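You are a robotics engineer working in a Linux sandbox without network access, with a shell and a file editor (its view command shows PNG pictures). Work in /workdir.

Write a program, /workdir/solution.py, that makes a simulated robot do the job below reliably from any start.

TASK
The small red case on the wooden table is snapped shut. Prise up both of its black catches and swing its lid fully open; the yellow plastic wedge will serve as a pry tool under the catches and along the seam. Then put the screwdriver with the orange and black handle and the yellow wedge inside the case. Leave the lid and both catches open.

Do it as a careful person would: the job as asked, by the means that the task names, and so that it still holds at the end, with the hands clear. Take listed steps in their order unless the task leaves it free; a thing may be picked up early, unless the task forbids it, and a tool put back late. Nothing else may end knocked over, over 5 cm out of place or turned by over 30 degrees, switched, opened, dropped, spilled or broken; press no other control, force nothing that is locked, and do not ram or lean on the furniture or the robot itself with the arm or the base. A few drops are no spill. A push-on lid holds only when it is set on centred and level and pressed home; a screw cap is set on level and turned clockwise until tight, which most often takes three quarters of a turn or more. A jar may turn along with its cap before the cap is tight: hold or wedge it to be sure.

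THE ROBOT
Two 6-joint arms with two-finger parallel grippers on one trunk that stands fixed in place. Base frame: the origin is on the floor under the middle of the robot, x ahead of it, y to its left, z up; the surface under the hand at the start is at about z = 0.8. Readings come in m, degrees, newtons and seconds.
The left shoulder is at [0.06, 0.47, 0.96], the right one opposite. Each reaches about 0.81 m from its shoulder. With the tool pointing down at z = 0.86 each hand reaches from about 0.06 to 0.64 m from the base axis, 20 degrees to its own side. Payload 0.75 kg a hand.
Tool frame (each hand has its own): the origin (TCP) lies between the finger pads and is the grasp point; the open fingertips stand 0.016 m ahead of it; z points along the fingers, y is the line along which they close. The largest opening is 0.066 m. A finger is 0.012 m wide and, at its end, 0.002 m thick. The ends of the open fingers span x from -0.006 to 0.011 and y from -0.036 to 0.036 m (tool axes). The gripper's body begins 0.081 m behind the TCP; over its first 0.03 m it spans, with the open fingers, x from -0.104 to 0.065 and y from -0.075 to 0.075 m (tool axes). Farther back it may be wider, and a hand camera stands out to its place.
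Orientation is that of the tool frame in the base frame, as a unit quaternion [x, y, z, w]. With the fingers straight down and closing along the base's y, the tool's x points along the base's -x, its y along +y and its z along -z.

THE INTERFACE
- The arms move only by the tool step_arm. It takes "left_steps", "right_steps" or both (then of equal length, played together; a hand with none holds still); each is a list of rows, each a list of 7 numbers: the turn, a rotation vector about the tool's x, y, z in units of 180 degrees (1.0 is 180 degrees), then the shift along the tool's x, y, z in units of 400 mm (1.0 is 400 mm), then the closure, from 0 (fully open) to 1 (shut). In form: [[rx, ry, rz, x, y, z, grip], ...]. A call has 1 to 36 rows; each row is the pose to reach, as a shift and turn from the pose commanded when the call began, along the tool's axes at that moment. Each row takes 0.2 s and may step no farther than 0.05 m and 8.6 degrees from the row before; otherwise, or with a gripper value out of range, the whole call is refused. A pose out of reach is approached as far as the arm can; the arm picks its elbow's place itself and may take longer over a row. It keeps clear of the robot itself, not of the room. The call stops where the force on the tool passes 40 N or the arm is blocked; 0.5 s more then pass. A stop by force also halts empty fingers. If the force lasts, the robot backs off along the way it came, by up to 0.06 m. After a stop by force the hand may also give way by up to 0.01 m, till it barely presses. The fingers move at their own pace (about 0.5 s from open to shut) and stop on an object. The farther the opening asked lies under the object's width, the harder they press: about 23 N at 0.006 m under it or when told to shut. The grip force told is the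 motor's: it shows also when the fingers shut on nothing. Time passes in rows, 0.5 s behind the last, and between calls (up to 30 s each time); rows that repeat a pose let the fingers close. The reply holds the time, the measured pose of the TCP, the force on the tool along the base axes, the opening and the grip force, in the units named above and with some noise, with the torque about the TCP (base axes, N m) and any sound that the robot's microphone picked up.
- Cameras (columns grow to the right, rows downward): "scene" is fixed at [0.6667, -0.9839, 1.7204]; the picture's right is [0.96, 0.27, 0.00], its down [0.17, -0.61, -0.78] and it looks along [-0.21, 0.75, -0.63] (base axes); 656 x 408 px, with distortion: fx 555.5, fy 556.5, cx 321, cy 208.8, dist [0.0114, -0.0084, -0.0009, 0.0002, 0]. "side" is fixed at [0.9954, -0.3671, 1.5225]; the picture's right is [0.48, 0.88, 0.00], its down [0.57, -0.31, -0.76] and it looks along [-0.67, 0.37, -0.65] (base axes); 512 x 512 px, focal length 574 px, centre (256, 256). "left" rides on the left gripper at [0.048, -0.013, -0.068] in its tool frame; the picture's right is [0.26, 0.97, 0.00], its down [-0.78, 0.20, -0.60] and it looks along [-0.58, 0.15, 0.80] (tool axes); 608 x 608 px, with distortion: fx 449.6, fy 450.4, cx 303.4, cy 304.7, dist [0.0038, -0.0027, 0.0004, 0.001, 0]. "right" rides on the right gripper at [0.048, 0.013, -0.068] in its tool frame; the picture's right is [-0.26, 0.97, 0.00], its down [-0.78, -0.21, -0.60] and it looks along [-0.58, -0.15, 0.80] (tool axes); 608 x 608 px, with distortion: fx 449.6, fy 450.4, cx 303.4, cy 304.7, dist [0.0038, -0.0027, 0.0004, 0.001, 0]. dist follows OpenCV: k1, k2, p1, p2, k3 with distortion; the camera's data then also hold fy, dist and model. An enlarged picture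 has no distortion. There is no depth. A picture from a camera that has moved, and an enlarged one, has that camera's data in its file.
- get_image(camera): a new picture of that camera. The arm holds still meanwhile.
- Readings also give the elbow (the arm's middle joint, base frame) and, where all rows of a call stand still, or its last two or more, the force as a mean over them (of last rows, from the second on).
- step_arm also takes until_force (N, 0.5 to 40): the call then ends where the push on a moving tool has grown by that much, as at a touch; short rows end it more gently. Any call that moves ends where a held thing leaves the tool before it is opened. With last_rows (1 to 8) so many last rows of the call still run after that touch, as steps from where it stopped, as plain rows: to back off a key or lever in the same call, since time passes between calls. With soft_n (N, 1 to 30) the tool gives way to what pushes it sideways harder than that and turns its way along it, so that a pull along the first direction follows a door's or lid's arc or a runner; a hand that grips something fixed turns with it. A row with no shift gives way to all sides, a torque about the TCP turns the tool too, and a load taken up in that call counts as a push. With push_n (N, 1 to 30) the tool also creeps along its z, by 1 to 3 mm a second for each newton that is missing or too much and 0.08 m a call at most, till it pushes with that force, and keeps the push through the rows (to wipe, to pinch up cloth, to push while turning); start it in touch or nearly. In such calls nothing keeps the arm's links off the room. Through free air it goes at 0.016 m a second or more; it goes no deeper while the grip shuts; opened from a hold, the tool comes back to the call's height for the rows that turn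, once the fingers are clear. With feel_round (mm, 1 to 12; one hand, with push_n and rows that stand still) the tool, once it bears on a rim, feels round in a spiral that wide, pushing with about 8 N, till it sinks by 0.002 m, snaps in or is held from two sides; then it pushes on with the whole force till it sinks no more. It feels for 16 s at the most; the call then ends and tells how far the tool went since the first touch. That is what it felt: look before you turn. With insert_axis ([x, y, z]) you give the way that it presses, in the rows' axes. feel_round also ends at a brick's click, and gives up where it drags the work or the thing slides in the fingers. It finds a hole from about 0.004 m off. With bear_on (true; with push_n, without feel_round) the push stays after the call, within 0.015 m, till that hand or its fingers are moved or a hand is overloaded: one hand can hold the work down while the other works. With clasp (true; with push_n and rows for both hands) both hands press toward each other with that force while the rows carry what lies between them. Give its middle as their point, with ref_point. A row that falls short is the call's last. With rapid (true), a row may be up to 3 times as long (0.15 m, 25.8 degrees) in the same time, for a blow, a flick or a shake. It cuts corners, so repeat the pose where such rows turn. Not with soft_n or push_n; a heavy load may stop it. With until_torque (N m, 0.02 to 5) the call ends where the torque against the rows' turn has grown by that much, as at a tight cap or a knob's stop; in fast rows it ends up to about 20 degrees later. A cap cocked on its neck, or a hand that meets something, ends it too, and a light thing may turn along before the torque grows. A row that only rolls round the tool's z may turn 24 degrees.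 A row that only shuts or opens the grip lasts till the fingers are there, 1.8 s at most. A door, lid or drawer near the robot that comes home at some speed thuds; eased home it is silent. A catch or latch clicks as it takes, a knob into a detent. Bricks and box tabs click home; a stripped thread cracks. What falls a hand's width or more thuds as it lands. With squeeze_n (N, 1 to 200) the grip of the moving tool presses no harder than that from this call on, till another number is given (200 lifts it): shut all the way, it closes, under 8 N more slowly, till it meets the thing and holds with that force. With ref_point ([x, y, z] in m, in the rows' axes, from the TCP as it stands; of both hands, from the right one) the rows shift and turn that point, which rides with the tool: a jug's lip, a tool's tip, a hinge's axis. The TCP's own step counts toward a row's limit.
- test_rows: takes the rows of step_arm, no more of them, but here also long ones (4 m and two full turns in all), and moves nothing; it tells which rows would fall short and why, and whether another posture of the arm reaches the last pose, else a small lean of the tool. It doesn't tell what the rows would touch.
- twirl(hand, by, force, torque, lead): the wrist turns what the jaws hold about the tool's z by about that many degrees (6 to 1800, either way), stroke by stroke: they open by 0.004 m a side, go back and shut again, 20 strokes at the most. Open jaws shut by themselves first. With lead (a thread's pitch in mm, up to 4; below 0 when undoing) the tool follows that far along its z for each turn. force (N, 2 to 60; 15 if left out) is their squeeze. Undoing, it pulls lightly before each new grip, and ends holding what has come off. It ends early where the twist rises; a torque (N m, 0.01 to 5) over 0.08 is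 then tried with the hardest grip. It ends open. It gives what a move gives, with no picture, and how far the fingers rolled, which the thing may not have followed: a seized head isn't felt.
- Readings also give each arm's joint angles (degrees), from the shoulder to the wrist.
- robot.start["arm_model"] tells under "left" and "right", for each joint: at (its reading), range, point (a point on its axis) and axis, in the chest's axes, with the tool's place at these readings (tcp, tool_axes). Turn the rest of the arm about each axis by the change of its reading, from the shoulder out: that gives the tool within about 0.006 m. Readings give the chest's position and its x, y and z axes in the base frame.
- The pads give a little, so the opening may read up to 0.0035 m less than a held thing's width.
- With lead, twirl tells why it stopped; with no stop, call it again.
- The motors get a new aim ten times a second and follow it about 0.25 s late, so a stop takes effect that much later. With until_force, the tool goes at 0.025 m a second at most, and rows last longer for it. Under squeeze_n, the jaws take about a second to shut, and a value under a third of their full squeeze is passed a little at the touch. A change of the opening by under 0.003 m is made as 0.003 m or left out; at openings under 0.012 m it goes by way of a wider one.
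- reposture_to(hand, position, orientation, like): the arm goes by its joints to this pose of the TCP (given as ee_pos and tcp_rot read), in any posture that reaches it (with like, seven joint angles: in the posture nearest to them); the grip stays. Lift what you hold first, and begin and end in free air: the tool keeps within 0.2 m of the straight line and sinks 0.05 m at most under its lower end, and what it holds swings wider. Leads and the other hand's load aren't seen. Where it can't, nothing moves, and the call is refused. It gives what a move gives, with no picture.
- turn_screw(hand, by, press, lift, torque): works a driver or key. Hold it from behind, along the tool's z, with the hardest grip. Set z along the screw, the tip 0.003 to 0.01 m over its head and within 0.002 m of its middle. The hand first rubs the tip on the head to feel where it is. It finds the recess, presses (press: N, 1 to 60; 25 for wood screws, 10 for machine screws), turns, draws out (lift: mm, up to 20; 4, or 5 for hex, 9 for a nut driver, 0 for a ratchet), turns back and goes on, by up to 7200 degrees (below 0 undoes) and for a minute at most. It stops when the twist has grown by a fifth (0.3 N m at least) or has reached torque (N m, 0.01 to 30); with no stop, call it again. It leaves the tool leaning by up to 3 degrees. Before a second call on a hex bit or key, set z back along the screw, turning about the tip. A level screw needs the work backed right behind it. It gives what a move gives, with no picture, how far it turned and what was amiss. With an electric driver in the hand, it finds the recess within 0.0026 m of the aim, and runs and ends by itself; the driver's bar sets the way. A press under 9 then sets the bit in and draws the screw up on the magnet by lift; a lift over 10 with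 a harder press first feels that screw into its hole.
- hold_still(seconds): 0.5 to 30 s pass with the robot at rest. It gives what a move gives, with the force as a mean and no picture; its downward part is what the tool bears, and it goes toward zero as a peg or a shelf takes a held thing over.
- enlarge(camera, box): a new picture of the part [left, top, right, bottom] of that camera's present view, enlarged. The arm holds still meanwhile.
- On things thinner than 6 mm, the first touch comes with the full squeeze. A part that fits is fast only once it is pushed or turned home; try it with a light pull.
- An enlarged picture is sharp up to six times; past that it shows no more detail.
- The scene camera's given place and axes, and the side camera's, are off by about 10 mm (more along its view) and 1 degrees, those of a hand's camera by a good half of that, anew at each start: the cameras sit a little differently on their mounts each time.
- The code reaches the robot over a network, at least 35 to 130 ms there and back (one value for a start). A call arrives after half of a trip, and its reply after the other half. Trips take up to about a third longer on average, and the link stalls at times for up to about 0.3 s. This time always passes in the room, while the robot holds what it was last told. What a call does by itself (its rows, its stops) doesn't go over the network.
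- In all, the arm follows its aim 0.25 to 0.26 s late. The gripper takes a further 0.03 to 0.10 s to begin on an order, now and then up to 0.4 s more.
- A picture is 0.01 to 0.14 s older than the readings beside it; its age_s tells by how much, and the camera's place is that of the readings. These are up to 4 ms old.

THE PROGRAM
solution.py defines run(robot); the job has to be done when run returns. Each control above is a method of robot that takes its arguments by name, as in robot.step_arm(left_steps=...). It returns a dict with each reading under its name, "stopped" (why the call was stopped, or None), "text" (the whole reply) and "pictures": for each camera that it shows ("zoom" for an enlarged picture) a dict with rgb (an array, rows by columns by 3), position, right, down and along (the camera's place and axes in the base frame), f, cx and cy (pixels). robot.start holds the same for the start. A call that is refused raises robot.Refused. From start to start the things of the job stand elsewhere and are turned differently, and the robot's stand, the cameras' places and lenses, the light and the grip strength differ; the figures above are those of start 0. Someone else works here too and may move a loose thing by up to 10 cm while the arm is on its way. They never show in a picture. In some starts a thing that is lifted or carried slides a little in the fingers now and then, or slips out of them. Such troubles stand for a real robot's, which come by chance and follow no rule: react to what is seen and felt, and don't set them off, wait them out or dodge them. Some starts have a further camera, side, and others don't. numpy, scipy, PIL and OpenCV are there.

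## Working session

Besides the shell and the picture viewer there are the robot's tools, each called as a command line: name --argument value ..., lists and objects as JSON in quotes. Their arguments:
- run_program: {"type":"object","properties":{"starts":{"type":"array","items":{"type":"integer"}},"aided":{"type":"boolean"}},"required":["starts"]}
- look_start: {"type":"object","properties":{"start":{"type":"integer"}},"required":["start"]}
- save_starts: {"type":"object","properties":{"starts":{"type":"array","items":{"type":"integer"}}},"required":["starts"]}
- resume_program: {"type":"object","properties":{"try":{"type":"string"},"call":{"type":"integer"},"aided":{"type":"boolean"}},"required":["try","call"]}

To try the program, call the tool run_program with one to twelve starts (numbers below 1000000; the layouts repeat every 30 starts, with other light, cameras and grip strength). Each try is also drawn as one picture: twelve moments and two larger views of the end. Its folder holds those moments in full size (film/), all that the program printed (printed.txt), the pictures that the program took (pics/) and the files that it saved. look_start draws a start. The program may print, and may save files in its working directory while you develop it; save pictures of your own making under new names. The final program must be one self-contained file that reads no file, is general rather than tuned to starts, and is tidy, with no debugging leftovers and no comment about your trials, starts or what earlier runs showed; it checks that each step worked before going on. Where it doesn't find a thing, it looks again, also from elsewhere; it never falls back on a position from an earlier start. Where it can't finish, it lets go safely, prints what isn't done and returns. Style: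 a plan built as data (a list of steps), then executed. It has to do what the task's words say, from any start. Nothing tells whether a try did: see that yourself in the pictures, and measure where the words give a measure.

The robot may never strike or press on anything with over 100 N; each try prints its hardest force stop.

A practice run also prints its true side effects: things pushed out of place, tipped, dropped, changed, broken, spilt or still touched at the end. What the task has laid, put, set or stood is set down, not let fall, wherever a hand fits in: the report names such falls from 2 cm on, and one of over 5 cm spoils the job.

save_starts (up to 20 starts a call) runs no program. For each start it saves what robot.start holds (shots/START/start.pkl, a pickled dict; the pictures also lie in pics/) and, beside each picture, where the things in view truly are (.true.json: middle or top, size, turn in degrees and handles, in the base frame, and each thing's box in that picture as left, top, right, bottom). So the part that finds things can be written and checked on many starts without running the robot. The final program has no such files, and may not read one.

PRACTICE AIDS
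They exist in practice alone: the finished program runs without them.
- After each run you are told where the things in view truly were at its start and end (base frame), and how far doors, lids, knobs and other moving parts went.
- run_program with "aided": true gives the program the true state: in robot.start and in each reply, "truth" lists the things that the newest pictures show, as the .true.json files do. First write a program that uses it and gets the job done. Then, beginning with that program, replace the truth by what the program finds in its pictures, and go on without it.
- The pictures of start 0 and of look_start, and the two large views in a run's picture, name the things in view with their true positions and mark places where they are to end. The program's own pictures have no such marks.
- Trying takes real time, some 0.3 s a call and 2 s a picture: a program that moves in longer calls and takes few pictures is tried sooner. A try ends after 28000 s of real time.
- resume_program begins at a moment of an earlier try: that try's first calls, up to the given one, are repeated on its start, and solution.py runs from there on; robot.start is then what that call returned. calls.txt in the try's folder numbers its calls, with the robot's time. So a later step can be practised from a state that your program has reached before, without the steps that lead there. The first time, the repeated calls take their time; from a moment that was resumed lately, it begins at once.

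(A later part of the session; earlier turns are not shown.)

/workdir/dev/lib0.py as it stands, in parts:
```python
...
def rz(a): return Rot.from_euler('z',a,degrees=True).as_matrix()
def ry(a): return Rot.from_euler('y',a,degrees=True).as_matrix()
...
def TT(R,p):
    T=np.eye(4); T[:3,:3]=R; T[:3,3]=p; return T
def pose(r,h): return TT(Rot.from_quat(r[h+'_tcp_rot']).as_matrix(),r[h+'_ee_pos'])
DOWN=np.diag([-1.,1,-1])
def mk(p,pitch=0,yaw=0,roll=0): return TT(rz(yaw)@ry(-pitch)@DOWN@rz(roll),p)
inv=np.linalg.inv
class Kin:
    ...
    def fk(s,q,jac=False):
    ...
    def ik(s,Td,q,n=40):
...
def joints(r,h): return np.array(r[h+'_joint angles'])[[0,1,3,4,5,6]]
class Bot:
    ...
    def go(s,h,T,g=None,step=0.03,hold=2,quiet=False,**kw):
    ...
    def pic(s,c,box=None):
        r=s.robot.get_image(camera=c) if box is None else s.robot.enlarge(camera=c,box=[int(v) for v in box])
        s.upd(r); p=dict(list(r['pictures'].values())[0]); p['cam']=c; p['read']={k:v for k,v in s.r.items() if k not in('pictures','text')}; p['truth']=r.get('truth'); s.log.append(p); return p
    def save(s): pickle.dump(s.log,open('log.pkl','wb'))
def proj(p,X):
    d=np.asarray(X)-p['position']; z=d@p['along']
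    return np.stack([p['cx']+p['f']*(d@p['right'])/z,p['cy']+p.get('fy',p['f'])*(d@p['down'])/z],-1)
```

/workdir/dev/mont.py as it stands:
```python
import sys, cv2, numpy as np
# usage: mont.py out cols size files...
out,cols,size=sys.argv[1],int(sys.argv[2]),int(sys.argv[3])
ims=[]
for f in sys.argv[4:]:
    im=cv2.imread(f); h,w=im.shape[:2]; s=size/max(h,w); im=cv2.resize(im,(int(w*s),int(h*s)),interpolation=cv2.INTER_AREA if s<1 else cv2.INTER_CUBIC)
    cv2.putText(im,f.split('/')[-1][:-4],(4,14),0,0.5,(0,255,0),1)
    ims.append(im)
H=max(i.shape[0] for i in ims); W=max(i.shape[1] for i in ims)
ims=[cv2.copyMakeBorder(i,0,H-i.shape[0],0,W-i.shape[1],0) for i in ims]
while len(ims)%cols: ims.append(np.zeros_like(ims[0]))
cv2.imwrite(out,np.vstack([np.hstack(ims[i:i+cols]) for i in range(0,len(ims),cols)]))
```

```bash
cd /workdir; ls runs; cat runs/007*/out.txt | cut -c1-560
```

```text
002_start0
003_start13
003_start15
003_start6
004_start6
005_start6
006_start6
007_start6
['stopped', 'text', 'time', 'left_ee_pos', 'left_tcp_rot', 'left_wrist_force', 'left_mean force', 'left_moment', 'left_opening', 'left_gripper_force', 'left_joint angles', 'left_elbow', 'right_ee_pos', 'right_tcp_rot', 'right_wrist_force', 'right_mean force', 'right_moment', 'right_opening', 'right_gripper_force', 'right_joint angles', 'right_elbow', "left joints allow a turn about the tool's z of", 'chest position', 'chest axes', 'truth', 'pictures', 'arm_model']
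right [0.329 0.008 0.93 ] err [-0.5 -3.9  5.4] [-0.4 -0.6 -0. ] F [-4.59, -14.91, 0.81] op 0.0 
r [0.329 0.008 0.845] [ 1.2 -0.1 11.6] [1. 3. 6.] [62.5, 64.1, -0.0] [0.469, 0.008, 0.821] -90.0 0
r [0.359 0.008 0.845] [-4.1 -1.9  7.6] [ -9. -15.   4.] [62.5, 64.1, -0.0] [0.471, 0.009, 0.821] -90.0 0
r [0.359 0.008 0.85 ] [-4.  -1.6  2.5] [ -7. -14.   2.] [62.5, 64.1, -0.0] [0.471, 0.009, 0.821] -90.0 0
r [0.359 0.008 0.855] [-4.1 -1.2 -2.2] [ -6. -15.  -2.] [62.5, 64.1, 0.0] [0.471, 0.009, 0.821] -90.0 0
r [0.359 0.008 0.86 ] [-4.2 -1.6 -7.2] [-2. -4. -4.] [62.6, 64.1, -0.0] [0.471, 0.009, 0.821] -90.0 0
r [0.359 0.008 0.865] [ -4.   -3.9 -12.4] [-0. -0. -7.] [62.6, 64.1, -0.0] [0.471, 0.009, 0.821] -90.0 0
r [0.359 0.008 0.87 ] [ -4.   -4.6 -17.1] [ -0.  -1. -10.] [62.6, 64.1, -0.0] [0.471, 0.009, 0.821] -90.0 0
r [0.359 0.008 0.875] [ -4.8  -4.7 -20.2] [  0.   1. -11.] [62.6, 64.1, 0.0] [0.471, 0.009, 0.821] -90.0 0
r [0.359 0.008 0.88 ] [ -5.   -5.1 -22.1] [ -1.  -0. -12.] [62.6, 64.1, 0.4] [0.471, 0.009, 0.821] -90.0 0
r [0.359 0.008 0.885] [ -4.8  -4.8 -23.5] [ -2.  -2. -12.] [62.6, 64.2, 1.4] [0.471, 0.009, 0.821] -90.0 0
r [0.359 0.008 0.89 ] [ -4.7  -4.5 -23.8] [ -1.  -1. -12.] [62.6, 64.2, 2.5] [0.471, 0.009, 0.821] -90.0 0
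r [0.359 0.008 0.895] [ -4.5  -4.2 -22.8] [ -0.  -1. -12.] [62.6, 64.2, 3.8] [0.471, 0.009, 0.821] -90.0 0
```

```bash
cd /workdir
cat > solution.py <<'E'
import sys; sys.path.insert(0,'/workdir/dev')
from lib0 import *
def run(robot):
    b=Bot(robot); out=open('out.txt','w'); sys.stdout=out
    def st(): 
        t=b.truth; return [t[n]['now'] for n in('bit case right catch','bit case left catch','bit case lid')],t['bit case']['centre'],t['bit case']['yaw'],t['bit case']['tilt']
    def mv(h,T,**kw):
        r=b.go(h,T,quiet=True,**kw); print(h[0],T[:3,3],np.round((pose(r,h)[:3,3]-T[:3,3])*1000,1),np.round(r.get(h+'_mean force',r[h+'_wrist_force'])),*st())
    b.go('left',mk([0.27,0.3,1.1]),g=1,quiet=True)
    b.pic('scene')
    c=np.array(b.truth['bit case']['centre'])
    R=rz(15)@ry(-45)@DOWN
    h='right'
    p=c+[-0.14,0,0]; p[2]=0.93
    b.go(h,TT(R,p),g=1); p[2]=0.845; mv(h,TT(R,p))
    piv=c+[0.098,0,0.022]
    for a in [0,5,10,20,30,40,50,60,70,80,90,95,100,105,110]:
        tip=piv+ry(a)@[-0.19-0.006*(a<3),0,-0.004]+[0,0,0.015*min(1,a/10)]
        R=rz(15+a*0.25)@ry(-45-min(45,a*0.8))@DOWN
        mv(h,TT(R,tip-R[:,2]*0.016))
        if a in(40,80): b.pic('scene'); b.pic(h)
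    mv(h,TT(R,tip-R[:,2]*0.1))
    b.pic('scene')
    for hh,sg in(('right',-1),('left',1)):
        b.go(hh,TT(rz(-45*sg)@ry(-15)@rz(45*sg)@DOWN,[c[0]-0.04,c[1]+0.02*sg,1.02]),g=0); b.pic(hh)
        b.go(hh,TT(rz(-45*sg)@ry(-20)@rz(45*sg)@ry(15)@DOWN,[c[0]-0.07,c[1],0.95]),g=0); b.pic(hh)
        b.go(hh,mk([0.27,0.3*sg,1.1]))
    p=b.pic('scene');P=proj(p,c+np.array([[x,y,z] for x in(-.15,.15) for y in(-.145,.145) for z in(-.02,.2)]))
    b.pic('scene',[*np.maximum(P.min(0)-5,0),*np.minimum(P.max(0)+5,[655,407])])
    print(st()); print([t for t in b.r['truth'] if 'inside' in t['name'] or 'bit'==t['name'][-3:]])
    b.save(); out.flush()
E
```

```text
(no output)
```

resume_program --try "006_start6" --call 46 --aided true

```text
start 6: the program ran to its end; ended at 124 s after 37 calls; force stops 0; side effects: none; picture: runs/008_start6/film.png
truly, at the start (base frame, m): bit case left catch middle [0.37, 0.086, 0.852], turned to -0.0 degrees (shut 0.0, open 80.0); bit case right catch middle [0.37, -0.069, 0.852], turned to -0.0 degrees (shut 0.0, open 80.0); bit case lid middle [0.47, 0.008, 0.856], turned to -0.0 degrees (shut 0.0, open 105.0); cross screwdriver middle [0.327, 0.207, 0.815], turned -16.0 degrees; tile wedge middle [0.327, -0.179, 0.807], turned 116.0 degrees; bit case middle [0.47, 0.008, 0.821], turned -90.0 degrees
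truly, at the end (base frame, m): bit case left catch middle [0.353, 0.086, 0.836], turned to 64.1 degrees (shut 0.0, open 80.0); bit case right catch middle [0.353, -0.069, 0.837], turned to 62.6 degrees (shut 0.0, open 80.0); bit case lid middle [0.479, 0.008, 0.856], turned to -0.0 degrees (shut 0.0, open 105.0); cross screwdriver middle [0.327, 0.207, 0.815], turned -16.0 degrees; tile wedge middle [0.327, -0.179, 0.807], turned 116.0 degrees; hammer middle [0.33, -0.442, 0.816], turned -90.0 degrees
truly, parts that move: bit case left catch turns from 0 (shut) to 80 (open) degrees: -0 at the start, -0 to 64.1 on the way, 64.1 at the end; bit case right catch turns from 0 (shut) to 80 (open) degrees: -0 at the start, -0 to 62.6 on the way, 62.6 at the end; bit case lid turns from 0 (shut) to 105 (open) degrees: -0 at the start, -0 to 15.6 on the way, -0 at the end
```

```bash
cd /workdir; cat runs/008*/out.txt | cut -c1-1100; ls runs/008*/pics | grep png | tr '\n' ' '
```

```text
right [0.329 0.008 0.93 ] err [-0.3 -3.6  5.5] [-0.4 -0.8  0.2] F [-4.61, -15.0, 1.22] op 0.0 
r [0.329 0.008 0.845] [ 1.4 -0.2 11.5] [1. 3. 6.] [62.5, 64.1, -0.0] [0.469, 0.008, 0.821] -90.0 0
r [0.36  0.005 0.85 ] [-4.7 -0.6  6.7] [ -9. -15.   4.] [62.5, 64.1, -0.0] [0.473, 0.009, 0.821] -90.0 0
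r [0.366 0.005 0.874] [ -6.1  -0.7 -14.5] [ 3. 17. -8.] [62.5, 64.1, 0.7] [0.477, 0.008, 0.821] -90.0 0
r [0.367 0.004 0.897] [ -2.6  -0.4 -16.9] [  6.  17. -10.] [62.5, 64.1, 6.7] [0.48, 0.008, 0.821] -90.0 0
r [0.374 0.003 0.927] [ -3.9   0.1 -17.5] [  7.  17. -10.] [62.6, 64.1, 15.6] [0.48, 0.008, 0.821] -90.0 0
right [0.387 0.002 0.955] err [ -4.4   0.8 -10.6] [-1.5  0.1  0.4] F [6.08, 16.6, -6.55] op 0.0 {'heard': 'thud'}
r [0.387 0.002 0.955] [ -4.4   0.8 -10.6] [ 6. 17. -7.] [62.6, 64.1, -0.0] [0.48, 0.008, 0.821] -90.0 0
r [0.405 0.001 0.981] [-2.9  1.7 -9.4] [ 6. 16. -6.] [62.6, 64.1, -0.0] [0.48, 0.008, 0.821] -90.0 0
r [0.428 0.001 1.002] [-3.5  2.3 -1.7] [ 5. 10. -1.] [62.6, 64.1, -0.0] [0.48, 0.008, 0.821] -90.0 0
r [0.455 0.    1.021] [-4.1 -1.1  4.8] [ -7. -10.   1.] [62.6, 64.1, -0.0] [0.48, 0.008, 0.821] -90.0 0
r [ 0.485 -0.001  1.035] [-4.6 -0.7  7.5] [-10. -12.   1.] [62.6, 64.1, -0.0] [0.48, 0.008, 0.821] -90.0 0
r [ 0.517 -0.001  1.044] [-4.7  1.3  9.3] [-11. -13.   1.] [62.6, 64.1, -0.0] [0.48, 0.008, 0.821] -90.0 0
r [ 0.55  -0.002  1.048] [-4.6  1.2  8.5] [-13. -13.   1.] [62.6, 64.1, -0.0] [0.48, 0.008, 0.821] -90.0 0
r [ 0.567 -0.002  1.048] [-4.1  0.7  7.2] [-15. -13.   0.] [62.6, 64.1, -0.0] [0.48, 0.008, 0.821] -90.0 0
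r [ 0.584 -0.002  1.046] [-3.9  1.4  6. ] [-16. -12.   0.] [62.6, 64.1, -0.0] [0.48, 0.008, 0.821] -90.0 0
right [ 0.6   -0.003  1.043] err [-13.    2.4  10.2] [-0.1 -0.4 -1. ] F [-16.8, -13.4, -0.1] op 0.0 {'right hand out of reach, approached as far as the arm can': 'row 1 (row 1: joint 4, 6 at its end (1 is at the shoulder); short by 0.009 m and 1.0 degrees)'}
r [ 0.6   -0.003  1.043] [-13.    2.4  10.2] [-17. -13.  -0.] [62.6, 64.1, -0.0] [0.48, 0.008, 0.821] -90.0 0
right [ 0.616 -0.003  1.038] err [-23.1   4.2  10.6] [-0.1 -0.4 -2.2] F [-17.4, -14.4, 0.6] op 0.0 {'right hand out of reach, approached as far as the arm can': 'row 1 (row 1: joint 4, 6 at its end (1 is at the shoulder); short by 0.009 m and 1.0 degrees)'}
r [ 0.616 -0.003  1.038] [-23.1   4.2  10.6] [-17. -14.   1.] [62.6, 64.1, -0.0] [0.48, 0.008, 0.821] -90.0 0
right [ 0.554 -0.06   1.038] err [35.5 55.1 -9.2] [-1.   0.9 -2.5] F [15.2, 12.7, -1.3] op 0.0 {'right hand out of reach, approached as far as the arm can': 'row 1 (row 1: joint 4, 6 at its end (1 is at the shoulder); short by 0.013 m and 1.0 degrees)'}
r [ 0.554 -0.06   1.038] [35.5 55.1 -9.2] [15. 13. -1.] [62.6, 64.1, -0.0] [0.48, 0.008, 0.821] -90.0 0
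right [ 0.429 -0.012  1.02 ] err [-1.9 -4.3 16.7] [ 0.8 -1.6  0.3] F [-18.01, -22.49, -10.79] op 0.0655 
right [0.399 0.008 0.95 ] err [ 0.2 -2.3 20.1] [ 0.6 -1.8 -0.1] F [1.83, 2.24, 6.35] op 0.0655 
right [ 0.27 -0.3   1.1 ] err [-2.6 -0.8  3.8] [ 0.9 -1.  -0.1] F [9.19, 8.3, 5.58] op 0.0655 
left [0.429 0.028 1.02 ] err [-1.2  2.2 22.6] [-0.9 -2.   0.4] F [-14.95, 19.8, -10.5] op 0.0655 
left [0.399 0.008 0.95 ] err [ 2.8  0.7 27.8] [-1.3 -2.7  0.1] F [2.78, -3.57, 6.5] op 0.0655 
left [0.27 0.3  1.1 ] err [-2.1  0.8  8.3] [-1.5 -2.1  0.2] F [7.69, -7.92, 6.22] op 0.0655 
([62.6, 64.1, -0.0], [0.48, 0.008, 0.821], -90.0, 0)
[]
063_scene.png 074_scene.png 075_right.png 081_scene.png 082_right.png 090_scene.png 092_right.png 094_right.png 098_left.png 100_left.png 103_scene.png 104_zoom.png 
```

```bash
cd /workdir; cat > solution.py <<'E'
import sys; sys.path.insert(0,'/workdir/dev')
from lib0 import *
def run(robot):
    b=Bot(robot); out=open('out.txt','w'); sys.stdout=out
    rng=np.random.default_rng(int(robot.start['left_ee_pos'][0]*1e4))
    c=np.array(b.truth['bit case']['centre']); moves=[]
    for h,o,sg in(('right','left',-1),('left','right',1)):
        b.go(o,mk([0.3,-0.42*sg,1.12]),quiet=True)
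        K=b.kin[h]; qc,_=K.ik(b.cmd[h],joints(b.r,h))
        camT=inv(pose(robot.start,h)); p0=robot.start['pictures'][h]
        al=camT[:3,:3]@p0['along']; cp=camT[:3,:3]@p0['position']+camT[:3,3]
        n=0
        while n<14:
            roll=(rng.uniform(-60,60) if n<7 else rng.uniform(130,230))
            R=rz(rng.uniform(0,90)*-sg); R=R@ry(-rng.uniform(0,35))@R.T@DOWN@rz(roll)
            aim=c+[rng.uniform(-.09,0.0),rng.uniform(-.07,.07),0.04]
            d=rng.uniform(0.14,0.33)
            p=aim-R@al*d-R@cp
            if p[2]<0.925 or (R@al)[2]>-0.45: continue
            seed=qc.copy(); seed[3]=0; seed[4]=70; seed[5]=(50+sg*roll+180)%360-180
            q,e=K.ik(TT(R,p),seed)
            if e>1e-3 or q[2]<25 or abs(q[3])>70 or not 25<q[4]<115 or abs(q[5])>165: continue
            N=int(max(3,np.abs(q-qc).max()/6.5,np.linalg.norm(p-b.cmd[h][:3,3])/0.03))+1
            Ts=[K.fk(qc+(q-qc)*k/N) for k in range(1,N+1)]
            if min(T[2,3] for T in Ts)<0.92: continue
            for i in range(0,N,33):
                rows=[]
                for T in Ts[i:i+33]:
                    D=inv(b.cmd[h])@T; rows.append([float(v) for v in [*Rot.from_matrix(D[:3,:3]).as_rotvec()/np.pi,*D[:3,3]/0.4,0]])
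                try: r=robot.step_arm(**{h+'_steps':rows+[rows[-1]]*2})
                except robot.Refused as e: print('ref',e); r=None; break
                b.cmd[h]=T; b.r=r; qlast=qc; qc,_=K.ik(T,q)
                if r['stopped'] or any('reach' in k for k in r): print(r['text'][-400:]); b.cmd[h]=pose(r,h); qc,_=K.ik(b.cmd[h],joints(r,h))
                else: moves.append(dict(h=h,qc=qc,qprev=qlast,cmd=T,r={k:v for k,v in r.items() if k not in('text','truth')}))
            if r is None: continue
            n+=1; b.pic(h)
        b.go(h,TT(b.cmd[h][:3,:3],[0.3,0.42*sg,1.12]),quiet=True)
        r=robot.reposture_to(hand=h,position=[0.3,0.42*sg,1.12],orientation=[0,1,0,0]); b.r=r; b.cmd[h]=mk([0.3,0.42*sg,1.12]); print(pose(r,h)[:3,3],r['text'][-300:])
    pickle.dump(dict(moves=moves,start=robot.start),open('moves.pkl','wb'))
    b.save(); out.flush()
E
```

```text
(no output)
```

run_program --starts '[1,2,3]' --aided true

```text
start 1: the program ran to its end; ended at 98 s after 65 calls; force stops 0; side effects: none; picture: runs/009_start1/film.png
truly, at the start (base frame, m): bit case left catch middle [0.37, 0.074, 0.852], turned to -0.0 degrees (shut 0.0, open 80.0); bit case right catch middle [0.37, -0.081, 0.852], turned to -0.0 degrees (shut 0.0, open 80.0); bit case lid middle [0.47, -0.004, 0.856], turned to -0.0 degrees (shut 0.0, open 105.0); cross screwdriver middle [0.333, 0.174, 0.815], turned 86.0 degrees; tile wedge middle [0.38, -0.203, 0.807], turned -136.0 degrees; bit case middle [0.47, -0.004, 0.821], turned -90.0 degrees
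truly, at the end (base frame, m): bit case left catch middle [0.37, 0.074, 0.852], turned to -0.0 degrees (shut 0.0, open 80.0); bit case right catch middle [0.37, -0.081, 0.852], turned to -0.0 degrees (shut 0.0, open 80.0); bit case lid middle [0.47, -0.004, 0.856], turned to -0.0 degrees (shut 0.0, open 105.0); cross screwdriver middle [0.333, 0.174, 0.815], turned 86.0 degrees; tile wedge middle [0.38, -0.203, 0.807], turned -136.0 degrees; hammer middle [0.33, -0.454, 0.816], turned -90.0 degrees; cotton rag middle [0.59, -0.499, 0.801], its own corners [[0.473, -0.384, 0.801], [0.471, -0.617, 0.801], [0.709, -0.615, 0.801], [0.707, -0.381, 0.801]], 99% lying open
truly, parts that move: bit case left catch turns from 0 (shut) to 80 (open) degrees: -0 at the start, -0 to -0 on the way, -0 at the end; bit case right catch turns from 0 (shut) to 80 (open) degrees: -0 at the start, -0 to -0 on the way, -0 at the end; bit case lid turns from 0 (shut) to 105 (open) degrees: -0 at the start, -0 to -0 on the way, -0 at the end

start 2: the program ran to its end; ended at 98 s after 63 calls; force stops 0; side effects: none; picture: runs/009_start2/film.png
truly, at the start (base frame, m): bit case left catch middle [0.42, 0.124, 0.852], turned to -0.0 degrees (shut 0.0, open 80.0); bit case right catch middle [0.42, -0.031, 0.852], turned to -0.0 degrees (shut 0.0, open 80.0); bit case lid middle [0.52, 0.046, 0.856], turned to -0.0 degrees (shut 0.0, open 105.0); cross screwdriver middle [0.363, 0.267, 0.815], turned 173.0 degrees; tile wedge middle [0.576, -0.19, 0.807], turned 63.0 degrees; bit case middle [0.52, 0.046, 0.821], turned -90.0 degrees
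truly, at the end (base frame, m): bit case left catch middle [0.42, 0.124, 0.852], turned to -0.0 degrees (shut 0.0, open 80.0); bit case right catch middle [0.42, -0.031, 0.852], turned to -0.0 degrees (shut 0.0, open 80.0); bit case lid middle [0.52, 0.046, 0.856], turned to -0.0 degrees (shut 0.0, open 105.0); cross screwdriver middle [0.363, 0.267, 0.815], turned 173.0 degrees; tile wedge middle [0.576, -0.19, 0.807], turned 63.0 degrees; hammer middle [0.38, -0.404, 0.816], turned -90.0 degrees; tape measure middle [0.38, -0.73, 0.833], turned -90.0 degrees
truly, parts that move: bit case left catch turns from 0 (shut) to 80 (open) degrees: -0 at the start, -0 to -0 on the way, -0 at the end; bit case right catch turns from 0 (shut) to 80 (open) degrees: -0 at the start, -0 to -0 on the way, -0 at the end; bit case lid turns from 0 (shut) to 105 (open) degrees: -0 at the start, -0 to -0 on the way, -0 at the end

start 3: the program ran to its end; ended at 103 s after 66 calls; force stops 0; side effects: none; picture: runs/009_start3/film.png
truly, at the start (base frame, m): bit case left catch middle [0.37, 0.018, 0.852], turned to -0.0 degrees (shut 0.0, open 80.0); bit case right catch middle [0.37, -0.137, 0.852], turned to -0.0 degrees (shut 0.0, open 80.0); bit case lid middle [0.47, -0.06, 0.856], turned to -0.0 degrees (shut 0.0, open 105.0); cross screwdriver middle [0.336, 0.206, 0.815], turned 59.0 degrees; tile wedge middle [0.442, -0.394, 0.807], turned 83.0 degrees; bit case middle [0.47, -0.06, 0.821], turned -90.0 degrees
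truly, at the end (base frame, m): bit case left catch middle [0.37, 0.018, 0.852], turned to -0.0 degrees (shut 0.0, open 80.0); bit case right catch middle [0.37, -0.137, 0.852], turned to -0.0 degrees (shut 0.0, open 80.0); bit case lid middle [0.47, -0.06, 0.856], turned to -0.0 degrees (shut 0.0, open 105.0); cross screwdriver middle [0.336, 0.206, 0.815], turned 59.0 degrees; tile wedge middle [0.442, -0.394, 0.807], turned 83.0 degrees; hammer middle [0.33, -0.51, 0.816], turned -90.0 degrees; cotton rag middle [0.59, -0.449, 0.801], its own corners [[0.473, -0.334, 0.801], [0.471, -0.567, 0.801], [0.709, -0.565, 0.801], [0.707, -0.331, 0.801]], 99% lying open
truly, parts that move: bit case left catch turns from 0 (shut) to 80 (open) degrees: -0 at the start, -0 to -0 on the way, -0 at the end; bit case right catch turns from 0 (shut) to 80 (open) degrees: -0 at the start, -0 to -0 on the way, -0 at the end; bit case lid turns from 0 (shut) to 105 (open) degrees: -0 at the start, -0 to -0 on the way, -0 at the end
```

```bash
cd /workdir; cat runs/009*/out.txt | grep -v "^chest\|_elbow\|^right_\|^left_" | cut -c1-250 | head -30; cat > dev/fric.py <<'E'
import sys; sys.path.insert(0,'/workdir/dev')
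from lib0 import *
import glob, matplotlib; matplotlib.use('Agg'); import matplotlib.pyplot as plt
E
python3 dev/fric.py
```

```text
ref row 1 steps farther than a row can; nothing moved
right [ 0.3  -0.42  1.12] err [ 9.4 15.4 -5.1] [ 1.3  0.6 -1.3] F [9.4, 2.7, 7.7] op 0.0659 {'right hand out of reach, approached as far as the arm can': 'row 15 (row 15: joint 6 at its end (1 is at the shoulder); short by 0.018 m and 0.0 degrees)'}
[ 0.298 -0.421  1.116] 3.8, -11.9]
[0.298 0.42  1.116]  0.1, -0.6]
right [ 0.3  -0.42  1.12] err [ 131.4  263.8 -111. ] [-0.6  0.6 -0.2] F [14.5, 12.5, 1.1] op 0.066 {'right hand out of reach, approached as far as the arm can': 'row 8 (row 8: joint 6 at its end (1 is at the shoulder); short by 0.021 m and 1.0 degree
[ 0.304 -0.418  1.114] 11.2, 2.9, 4.4]
[0.298 0.42  1.116]  [2.3, 1.6, 0.9]
ref row 1 steps farther than a row can; nothing moved
[ 0.299 -0.421  1.116] 7.8, -2.3, -8.9]
ref row 1 steps farther than a row can; nothing moved
[0.299 0.421 1.116] -1.0, -0.6, -1.2]Traceback (most recent call last):
  File "/workdir/dev/fric.py", line 3, in <module>
    import glob, matplotlib; matplotlib.use('Agg'); import matplotlib.pyplot as plt
    ^^^^^^^^^^^^^^^^^^^^^^^
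ModuleNotFoundError: No module named 'matplotlib'
```

```bash
cd /workdir; cat > dev/fric.py <<'E'
import sys; sys.path.insert(0,'/workdir/dev')
from lib0 import *
import glob
for d in sorted(glob.glob('runs/009*')):
    D=pickle.load(open(d+'/moves.pkl','rb'))
    for h in('right','left'):
        K=Kin(D['start'],h); rows=[]
        for m in D['moves']:
            if m['h']!=h: continue
            r=m['r']; q=joints(r,h); M=pose(r,h); F=K.fk(q)
            q2,_=K.ik(M,q)
            T,J=K.fk(q,True)
            w=np.r_[r.get(h+'_mean force',r[h+'_wrist_force']),r[h+'_moment']]
            rows.append(np.r_[m['qc']-q2,m['qc']-m['qprev'],J.T@w,q,(F[:3,3]-M[:3,3])*1000,np.hypot(M[0,3]-.06,abs(M[1,3]-K.pt[0,1]))])
        A=np.array(rows); lag=A[:,:6]; dq=A[:,6:12]; tau=A[:,12:18]
        print(d,h,'fk err',np.abs(A[:,24:27]).max(0))
        for j in range(6):
            p=dq[:,j]>4; n=dq[:,j]<-4
            k=np.polyfit(lag[:,j],tau[:,j],1)
            print('  j',j,'up %.2f+-%.2f'%(lag[p,j].mean(),lag[p,j].std()),'down %.2f+-%.2f'%(lag[n,j].mean(),lag[n,j].std()),'tau/deg %.2f off %.2f res %.2f'%(k[0],k[1],np.std(tau[:,j]-np.polyval(k,lag[:,j]))))
        if 'start1' in d and h=='right': print(np.round(np.c_[A[:,27],A[:,19:21],lag[:,1:3],dq[:,1:3],tau[:,1:3]],2))
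E
python3 dev/fric.py 2>&1 | head -62
```

```text
runs/009_start1 right fk err [0.567 0.582 0.534]
  j 0 up 0.13+-0.08 down -0.06+-0.12 tau/deg -1.98 off 0.19 res 0.82
  j 1 up 0.57+-0.17 down -1.30+-0.29 tau/deg 1.35 off 1.74 res 0.81
  j 2 up 0.19+-0.20 down -0.69+-0.31 tau/deg -9.74 off -1.22 res 3.35
  j 3 up -0.27+-0.24 down -0.26+-0.18 tau/deg 0.43 off 0.10 res 0.22
  j 4 up 0.12+-0.26 down -0.27+-0.13 tau/deg 3.09 off 1.42 res 3.82
  j 5 up 0.31+-0.22 down -0.12+-0.18 tau/deg -0.15 off 0.02 res 0.03
[[  0.48  10.1  102.3   -1.04   0.01  -6.3   48.53   0.21  -4.9 ]
 [  0.5   24.3   79.6    0.7   -0.6   15.95 -23.32   1.78   5.89]
 [  0.42  -0.4  115.8   -0.94   0.47 -26.37  37.33  -0.01  -4.53]
 [  0.47  14.1   87.     0.79  -0.81  16.14 -30.08   1.7    5.7 ]
 [  0.55  30.5   59.3    0.7   -0.78  16.29 -27.6    2.97   7.06]
 [  0.54  30.2   71.3   -1.74   0.36  -2.65  13.13  -0.56  -5.36]
 [  0.51  18.3   98.2   -1.28   0.16 -11.46  26.64   0.48  -4.72]
 [  0.55  20.7   83.     0.42  -0.35   4.14 -15.79   1.48   5.82]
 [  0.56  21.1   81.2    0.58  -0.56   0.51  -1.94   1.87   6.25]
 [  0.58  35.1   56.5    0.68  -1.31  14.12 -25.5    2.76   6.84]
 [  0.53  19.2   85.2   -1.61   0.26 -18.21  30.28  -0.45  -5.55]
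 [  0.57  38.8   51.     0.33  -0.33  21.49 -34.66   3.49   7.27]
 [  0.61  43.7   48.7    0.37  -0.28   5.01  -2.31   3.47   7.54]
 [  0.56  34.2   61.5   -1.64  -0.1  -11.54  12.96  -1.29  -6.58]
 [  0.6   34.3   56.6   -0.15  -0.65   1.54  -5.3    3.04   5.14]]
runs/009_start1 left fk err [0.402 0.651 0.64 ]
  j 0 up 0.05+-0.07 down -0.11+-0.06 tau/deg 0.82 off 0.17 res 0.47
  j 1 up 0.42+-0.21 down -1.44+-0.34 tau/deg 0.86 off 0.42 res 1.98
  j 2 up 0.44+-0.23 down -0.42+-0.34 tau/deg -7.79 off 0.10 res 3.74
  j 3 up -0.05+-0.16 down -0.20+-0.16 tau/deg 0.07 off 0.07 res 0.20
  j 4 up 0.19+-0.13 down -0.37+-0.23 tau/deg 0.44 off -0.46 res 3.74
  j 5 up 0.18+-0.16 down -0.19+-0.24 tau/deg -0.02 off 0.01 res 0.05
runs/009_start2 right fk err [0.576 0.943 0.682]
  j 0 up 0.32+-0.12 down -0.00+-0.14 tau/deg -1.15 off 0.22 res 0.71
  j 1 up 0.53+-0.32 down -1.53+-0.45 tau/deg 1.36 off 1.95 res 2.34
  j 2 up 0.39+-0.61 down -0.36+-0.49 tau/deg -4.76 off 0.46 res 5.50
  j 3 up -0.09+-0.16 down -0.35+-0.17 tau/deg -0.48 off -0.09 res 0.19
  j 4 up 0.01+-0.34 down -0.35+-0.32 tau/deg 2.83 off 0.94 res 4.80
  j 5 up 0.29+-0.28 down -0.18+-0.20 tau/deg -0.04 off -0.00 res 0.04
runs/009_start2 left fk err [0.991 0.529 0.566]
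  j 0 up 0.18+-0.31 down -0.08+-0.14 tau/deg -1.78 off -0.11 res 0.79
  j 1 up 0.22+-0.30 down -1.55+-0.40 tau/deg 0.72 off 1.32 res 2.14
  j 2 up 0.15+-0.51 down -0.01+-0.55 tau/deg -1.47 off 1.25 res 5.83
  j 3 up -0.34+-0.31 down -0.43+-0.30 tau/deg -0.54 off -0.07 res 0.23
  j 4 up 0.21+-0.18 down -0.26+-0.43 tau/deg -6.27 off -0.02 res 3.48
  j 5 up 0.19+-0.39 down 0.06+-0.36 tau/deg -0.04 off -0.02 res 0.06
runs/009_start3 right fk err [0.74  0.531 0.899]
  j 0 up 0.16+-0.14 down -0.13+-0.10 tau/deg -1.02 off -0.01 res 0.49
  j 1 up 0.24+-0.37 down -1.69+-0.23 tau/deg 0.89 off 1.72 res 1.26
  j 2 up 0.70+-0.35 down -0.16+-0.70 tau/deg -4.77 off 1.19 res 4.29
  j 3 up 0.07+-0.28 down -0.17+-0.23 tau/deg -0.34 off 0.02 res 0.18
  j 4 up -0.02+-0.37 down -0.59+-0.37 tau/deg 3.18 off 1.09 res 3.46
  j 5 up 0.20+-0.24 down -0.20+-0.19 tau/deg -0.09 off -0.00 res 0.07
runs/009_start3 left fk err [0.579 0.592 0.444]
  j 0 up 0.06+-0.13 down -0.14+-0.10 tau/deg 1.03 off -0.23 res 0.63
  j 1 up 0.71+-0.48 down -1.32+-0.20 tau/deg 0.78 off 0.81 res 2.16
  j 2 up 0.06+-0.33 down -0.62+-1.03 tau/deg -2.83 off -1.12 res 4.87
  j 3 up -0.14+-0.21 down -0.37+-0.34 tau/deg 0.01 off 0.04 res 0.19
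  j 4 up 0.18+-0.49 down -0.33+-0.29 tau/deg 0.26 off -0.06 res 4.31
  j 5 up 0.21+-0.27 down -0.10+-0.16 tau/deg -0.02 off -0.01 res 0.04
```

```bash
cd /workdir; cat > dev/fric.py <<'E'
import sys; sys.path.insert(0,'/workdir/dev')
from lib0 import *
import glob
from scipy.optimize import least_squares
for d in sorted(glob.glob('runs/009*')):
    D=pickle.load(open(d+'/moves.pkl','rb'))
    for h in('right','left'):
        K=Kin(D['start'],h); ms=[m for m in D['moves'] if m['h']==h]
        Q=[];Js=[];W=[];DQ=[];C=[]
        for m in ms:
            r=m['r']; q=joints(r,h); M=pose(r,h); q2,_=K.ik(M,q); T,J=K.fk(q2,True)
            Q.append(q2);Js.append(J);W.append(np.r_[r.get(h+'_mean force',r[h+'_wrist_force']),r[h+'_moment']]);DQ.append(m['qc']-m['qprev']);C.append((m['cmd'],M))
        Q=np.array(Q);DQ=np.array(DQ);W=np.array(W)
        def lags(e):
            E=TT(Rot.from_rotvec(e[:3]).as_matrix(),e[3:]); L=[]
            for (c,M),J in zip(C,Js):
                c=E@c; L.append(np.degrees(np.linalg.solve(J,np.r_[c[:3,3]-M[:3,3],Rot.from_matrix(c[:3,:3]@M[:3,:3].T).as_rotvec()])))
            return np.array(L)
        tw=[];tt=[]
        for (c,M),J,w in zip(C,Js,W):
            Jw=J[:3]+np.cross(J[3:].T,-0.1997*M[:3,2]).T
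            tw.append(Jw.T@w[:3]); tt.append(J[3:].T@w[3:])
        tw=np.array(tw);tt=np.array(tt)
        big=np.abs(DQ)>3; S=np.sign(DQ)
        def res(x):
            L=lags(x[:6]); return np.r_[((L-S*x[6:12]-np.r_[0,x[12],x[13],0,x[14],0])*big*[2,1,1,1,1,1]).ravel()]
        x=least_squares(res,np.zeros(15),loss='soft_l1',f_scale=0.15).x; L=lags(x[:6])
        print(d[-6:],h,'E',np.degrees(x[:3]).round(2),(x[3:6]*1000).round(1),'d',x[6:12].round(2),'sag',x[12:].round(2),'rms',res(x).reshape(-1,6).std(0).round(2))
        if 'start1' in d and h=='right': print(np.round(np.c_[Q[:,1:3],DQ[:,:3],L,tw[:,:3]],2))
E
python3 dev/fric.py 2>&1 | head -62
```

```text
start1 right E [ 0.76 -0.38  0.05] [ 6.8 13.4  4.7] d [0.11 0.97 0.49 0.08 0.23 0.22] sag [-0.93 -0.35 -0.16] rms [0.11 0.19 0.24 0.11 0.18 0.14]
[[ 10.15 102.28  -4.54  -6.3   48.53  -0.11  -1.64  -0.06   0.1   -0.12  -0.06   0.19   3.01  -2.09]
 [ 24.36  79.57   5.78  15.95 -23.32   0.15   0.12  -0.79  -0.17   0.01   0.14  -0.27  -1.71   2.39]
 [ -0.38 115.83   4.21 -26.37  37.33   0.14  -1.52   0.42  -0.33  -0.5   -0.24  -0.38   2.41  -2.11]
 [ 14.03  87.03   1.24  16.14 -30.08   0.07   0.18  -0.91  -0.1    0.23   0.4   -0.28  -1.47   2.54]
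 [ 30.41  59.39   9.04  16.29 -27.6    0.02   0.1   -0.92  -0.     0.16   0.28  -0.35  -1.81   2.29]
 [ 30.19  71.39  -5.71  -2.65  13.13  -0.2   -2.41   0.32  -0.08  -0.39  -0.15   0.17   3.35  -1.44]
 [ 18.27  98.24  -1.27 -11.46  26.64  -0.15  -1.91   0.08  -0.1   -0.39  -0.04   0.32   3.2   -2.  ]
 [ 20.71  82.96 -20.43   4.14 -15.79  -0.18  -0.12  -0.54   0.27  -0.33  -0.52   0.12  -1.87   2.46]
 [ 21.07  81.23  -2.47   0.51  -1.94  -0.08   0.04  -0.74   0.09  -0.09  -0.14   0.41  -1.72   2.66]
 [ 35.09  56.48 -16.32  14.12 -25.5    0.02   0.25  -1.55  -0.09   0.45   0.42  -0.05  -1.95   2.14]
 [ 19.17  85.19   4.52 -18.21  30.28   0.09  -2.15   0.21   0.04  -0.35   0.19  -0.3    3.06  -2.04]
 [ 38.72  51.12   4.73  21.49 -34.66   0.13  -0.12  -0.66  -0.09  -0.13  -0.24  -0.11  -1.77   2.02]
 [ 43.69  48.76  13.79   5.01  -2.31   0.08  -0.12  -0.68   0.05  -0.42  -0.31   0.21  -2.55   1.53]
 [ 34.15  61.55 -11.55 -11.54  12.96  -0.05  -2.25  -0.17  -0.03  -0.06   0.17   0.18   3.78  -1.51]
 [ 34.21  56.8    6.28   1.54  -5.3    0.11  -0.72  -0.86  -0.06  -0.43   0.26  -0.1   -0.46   1.64]]
start1 left E [-0.73 -0.39  0.02] [  6.6 -13.1   6.1] d [0.11 1.   0.52 0.08 0.3  0.16] sag [-1.2  -0.34  0.08] rms [0.08 0.21 0.17 0.09 0.14 0.16]
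start2 right E [ 0.83 -0.56 -0.04] [ 8.8 12.7  7.9] d [ 0.18  1.05  0.11  0.2  -0.01  0.24] sag [-2.02  0.5  -0.22] rms [0.24 0.36 0.54 0.09 0.32 0.19]
start2 left E [-1.53 -1.08 -0.02] [ 19.4 -28.1  12.8] d [0.21 1.   0.49 0.28 0.18 0.17] sag [-1.9  -0.99  0.38] rms [0.26 0.3  0.39 0.22 0.23 0.31]
start3 right E [ 0.61 -0.46 -0.18] [ 8.6 12.2  2.5] d [0.15 1.   0.55 0.19 0.29 0.19] sag [-1.22  0.23 -0.5 ] rms [0.18 0.25 0.42 0.08 0.31 0.18]
start3 left E [-1.01 -0.6  -0.2 ] [ 10.6 -17.3   7.5] d [0.11 1.11 0.49 0.16 0.26 0.15] sag [-1.05 -0.94  0.25] rms [0.15 0.35 0.73 0.12 0.36 0.21]
```

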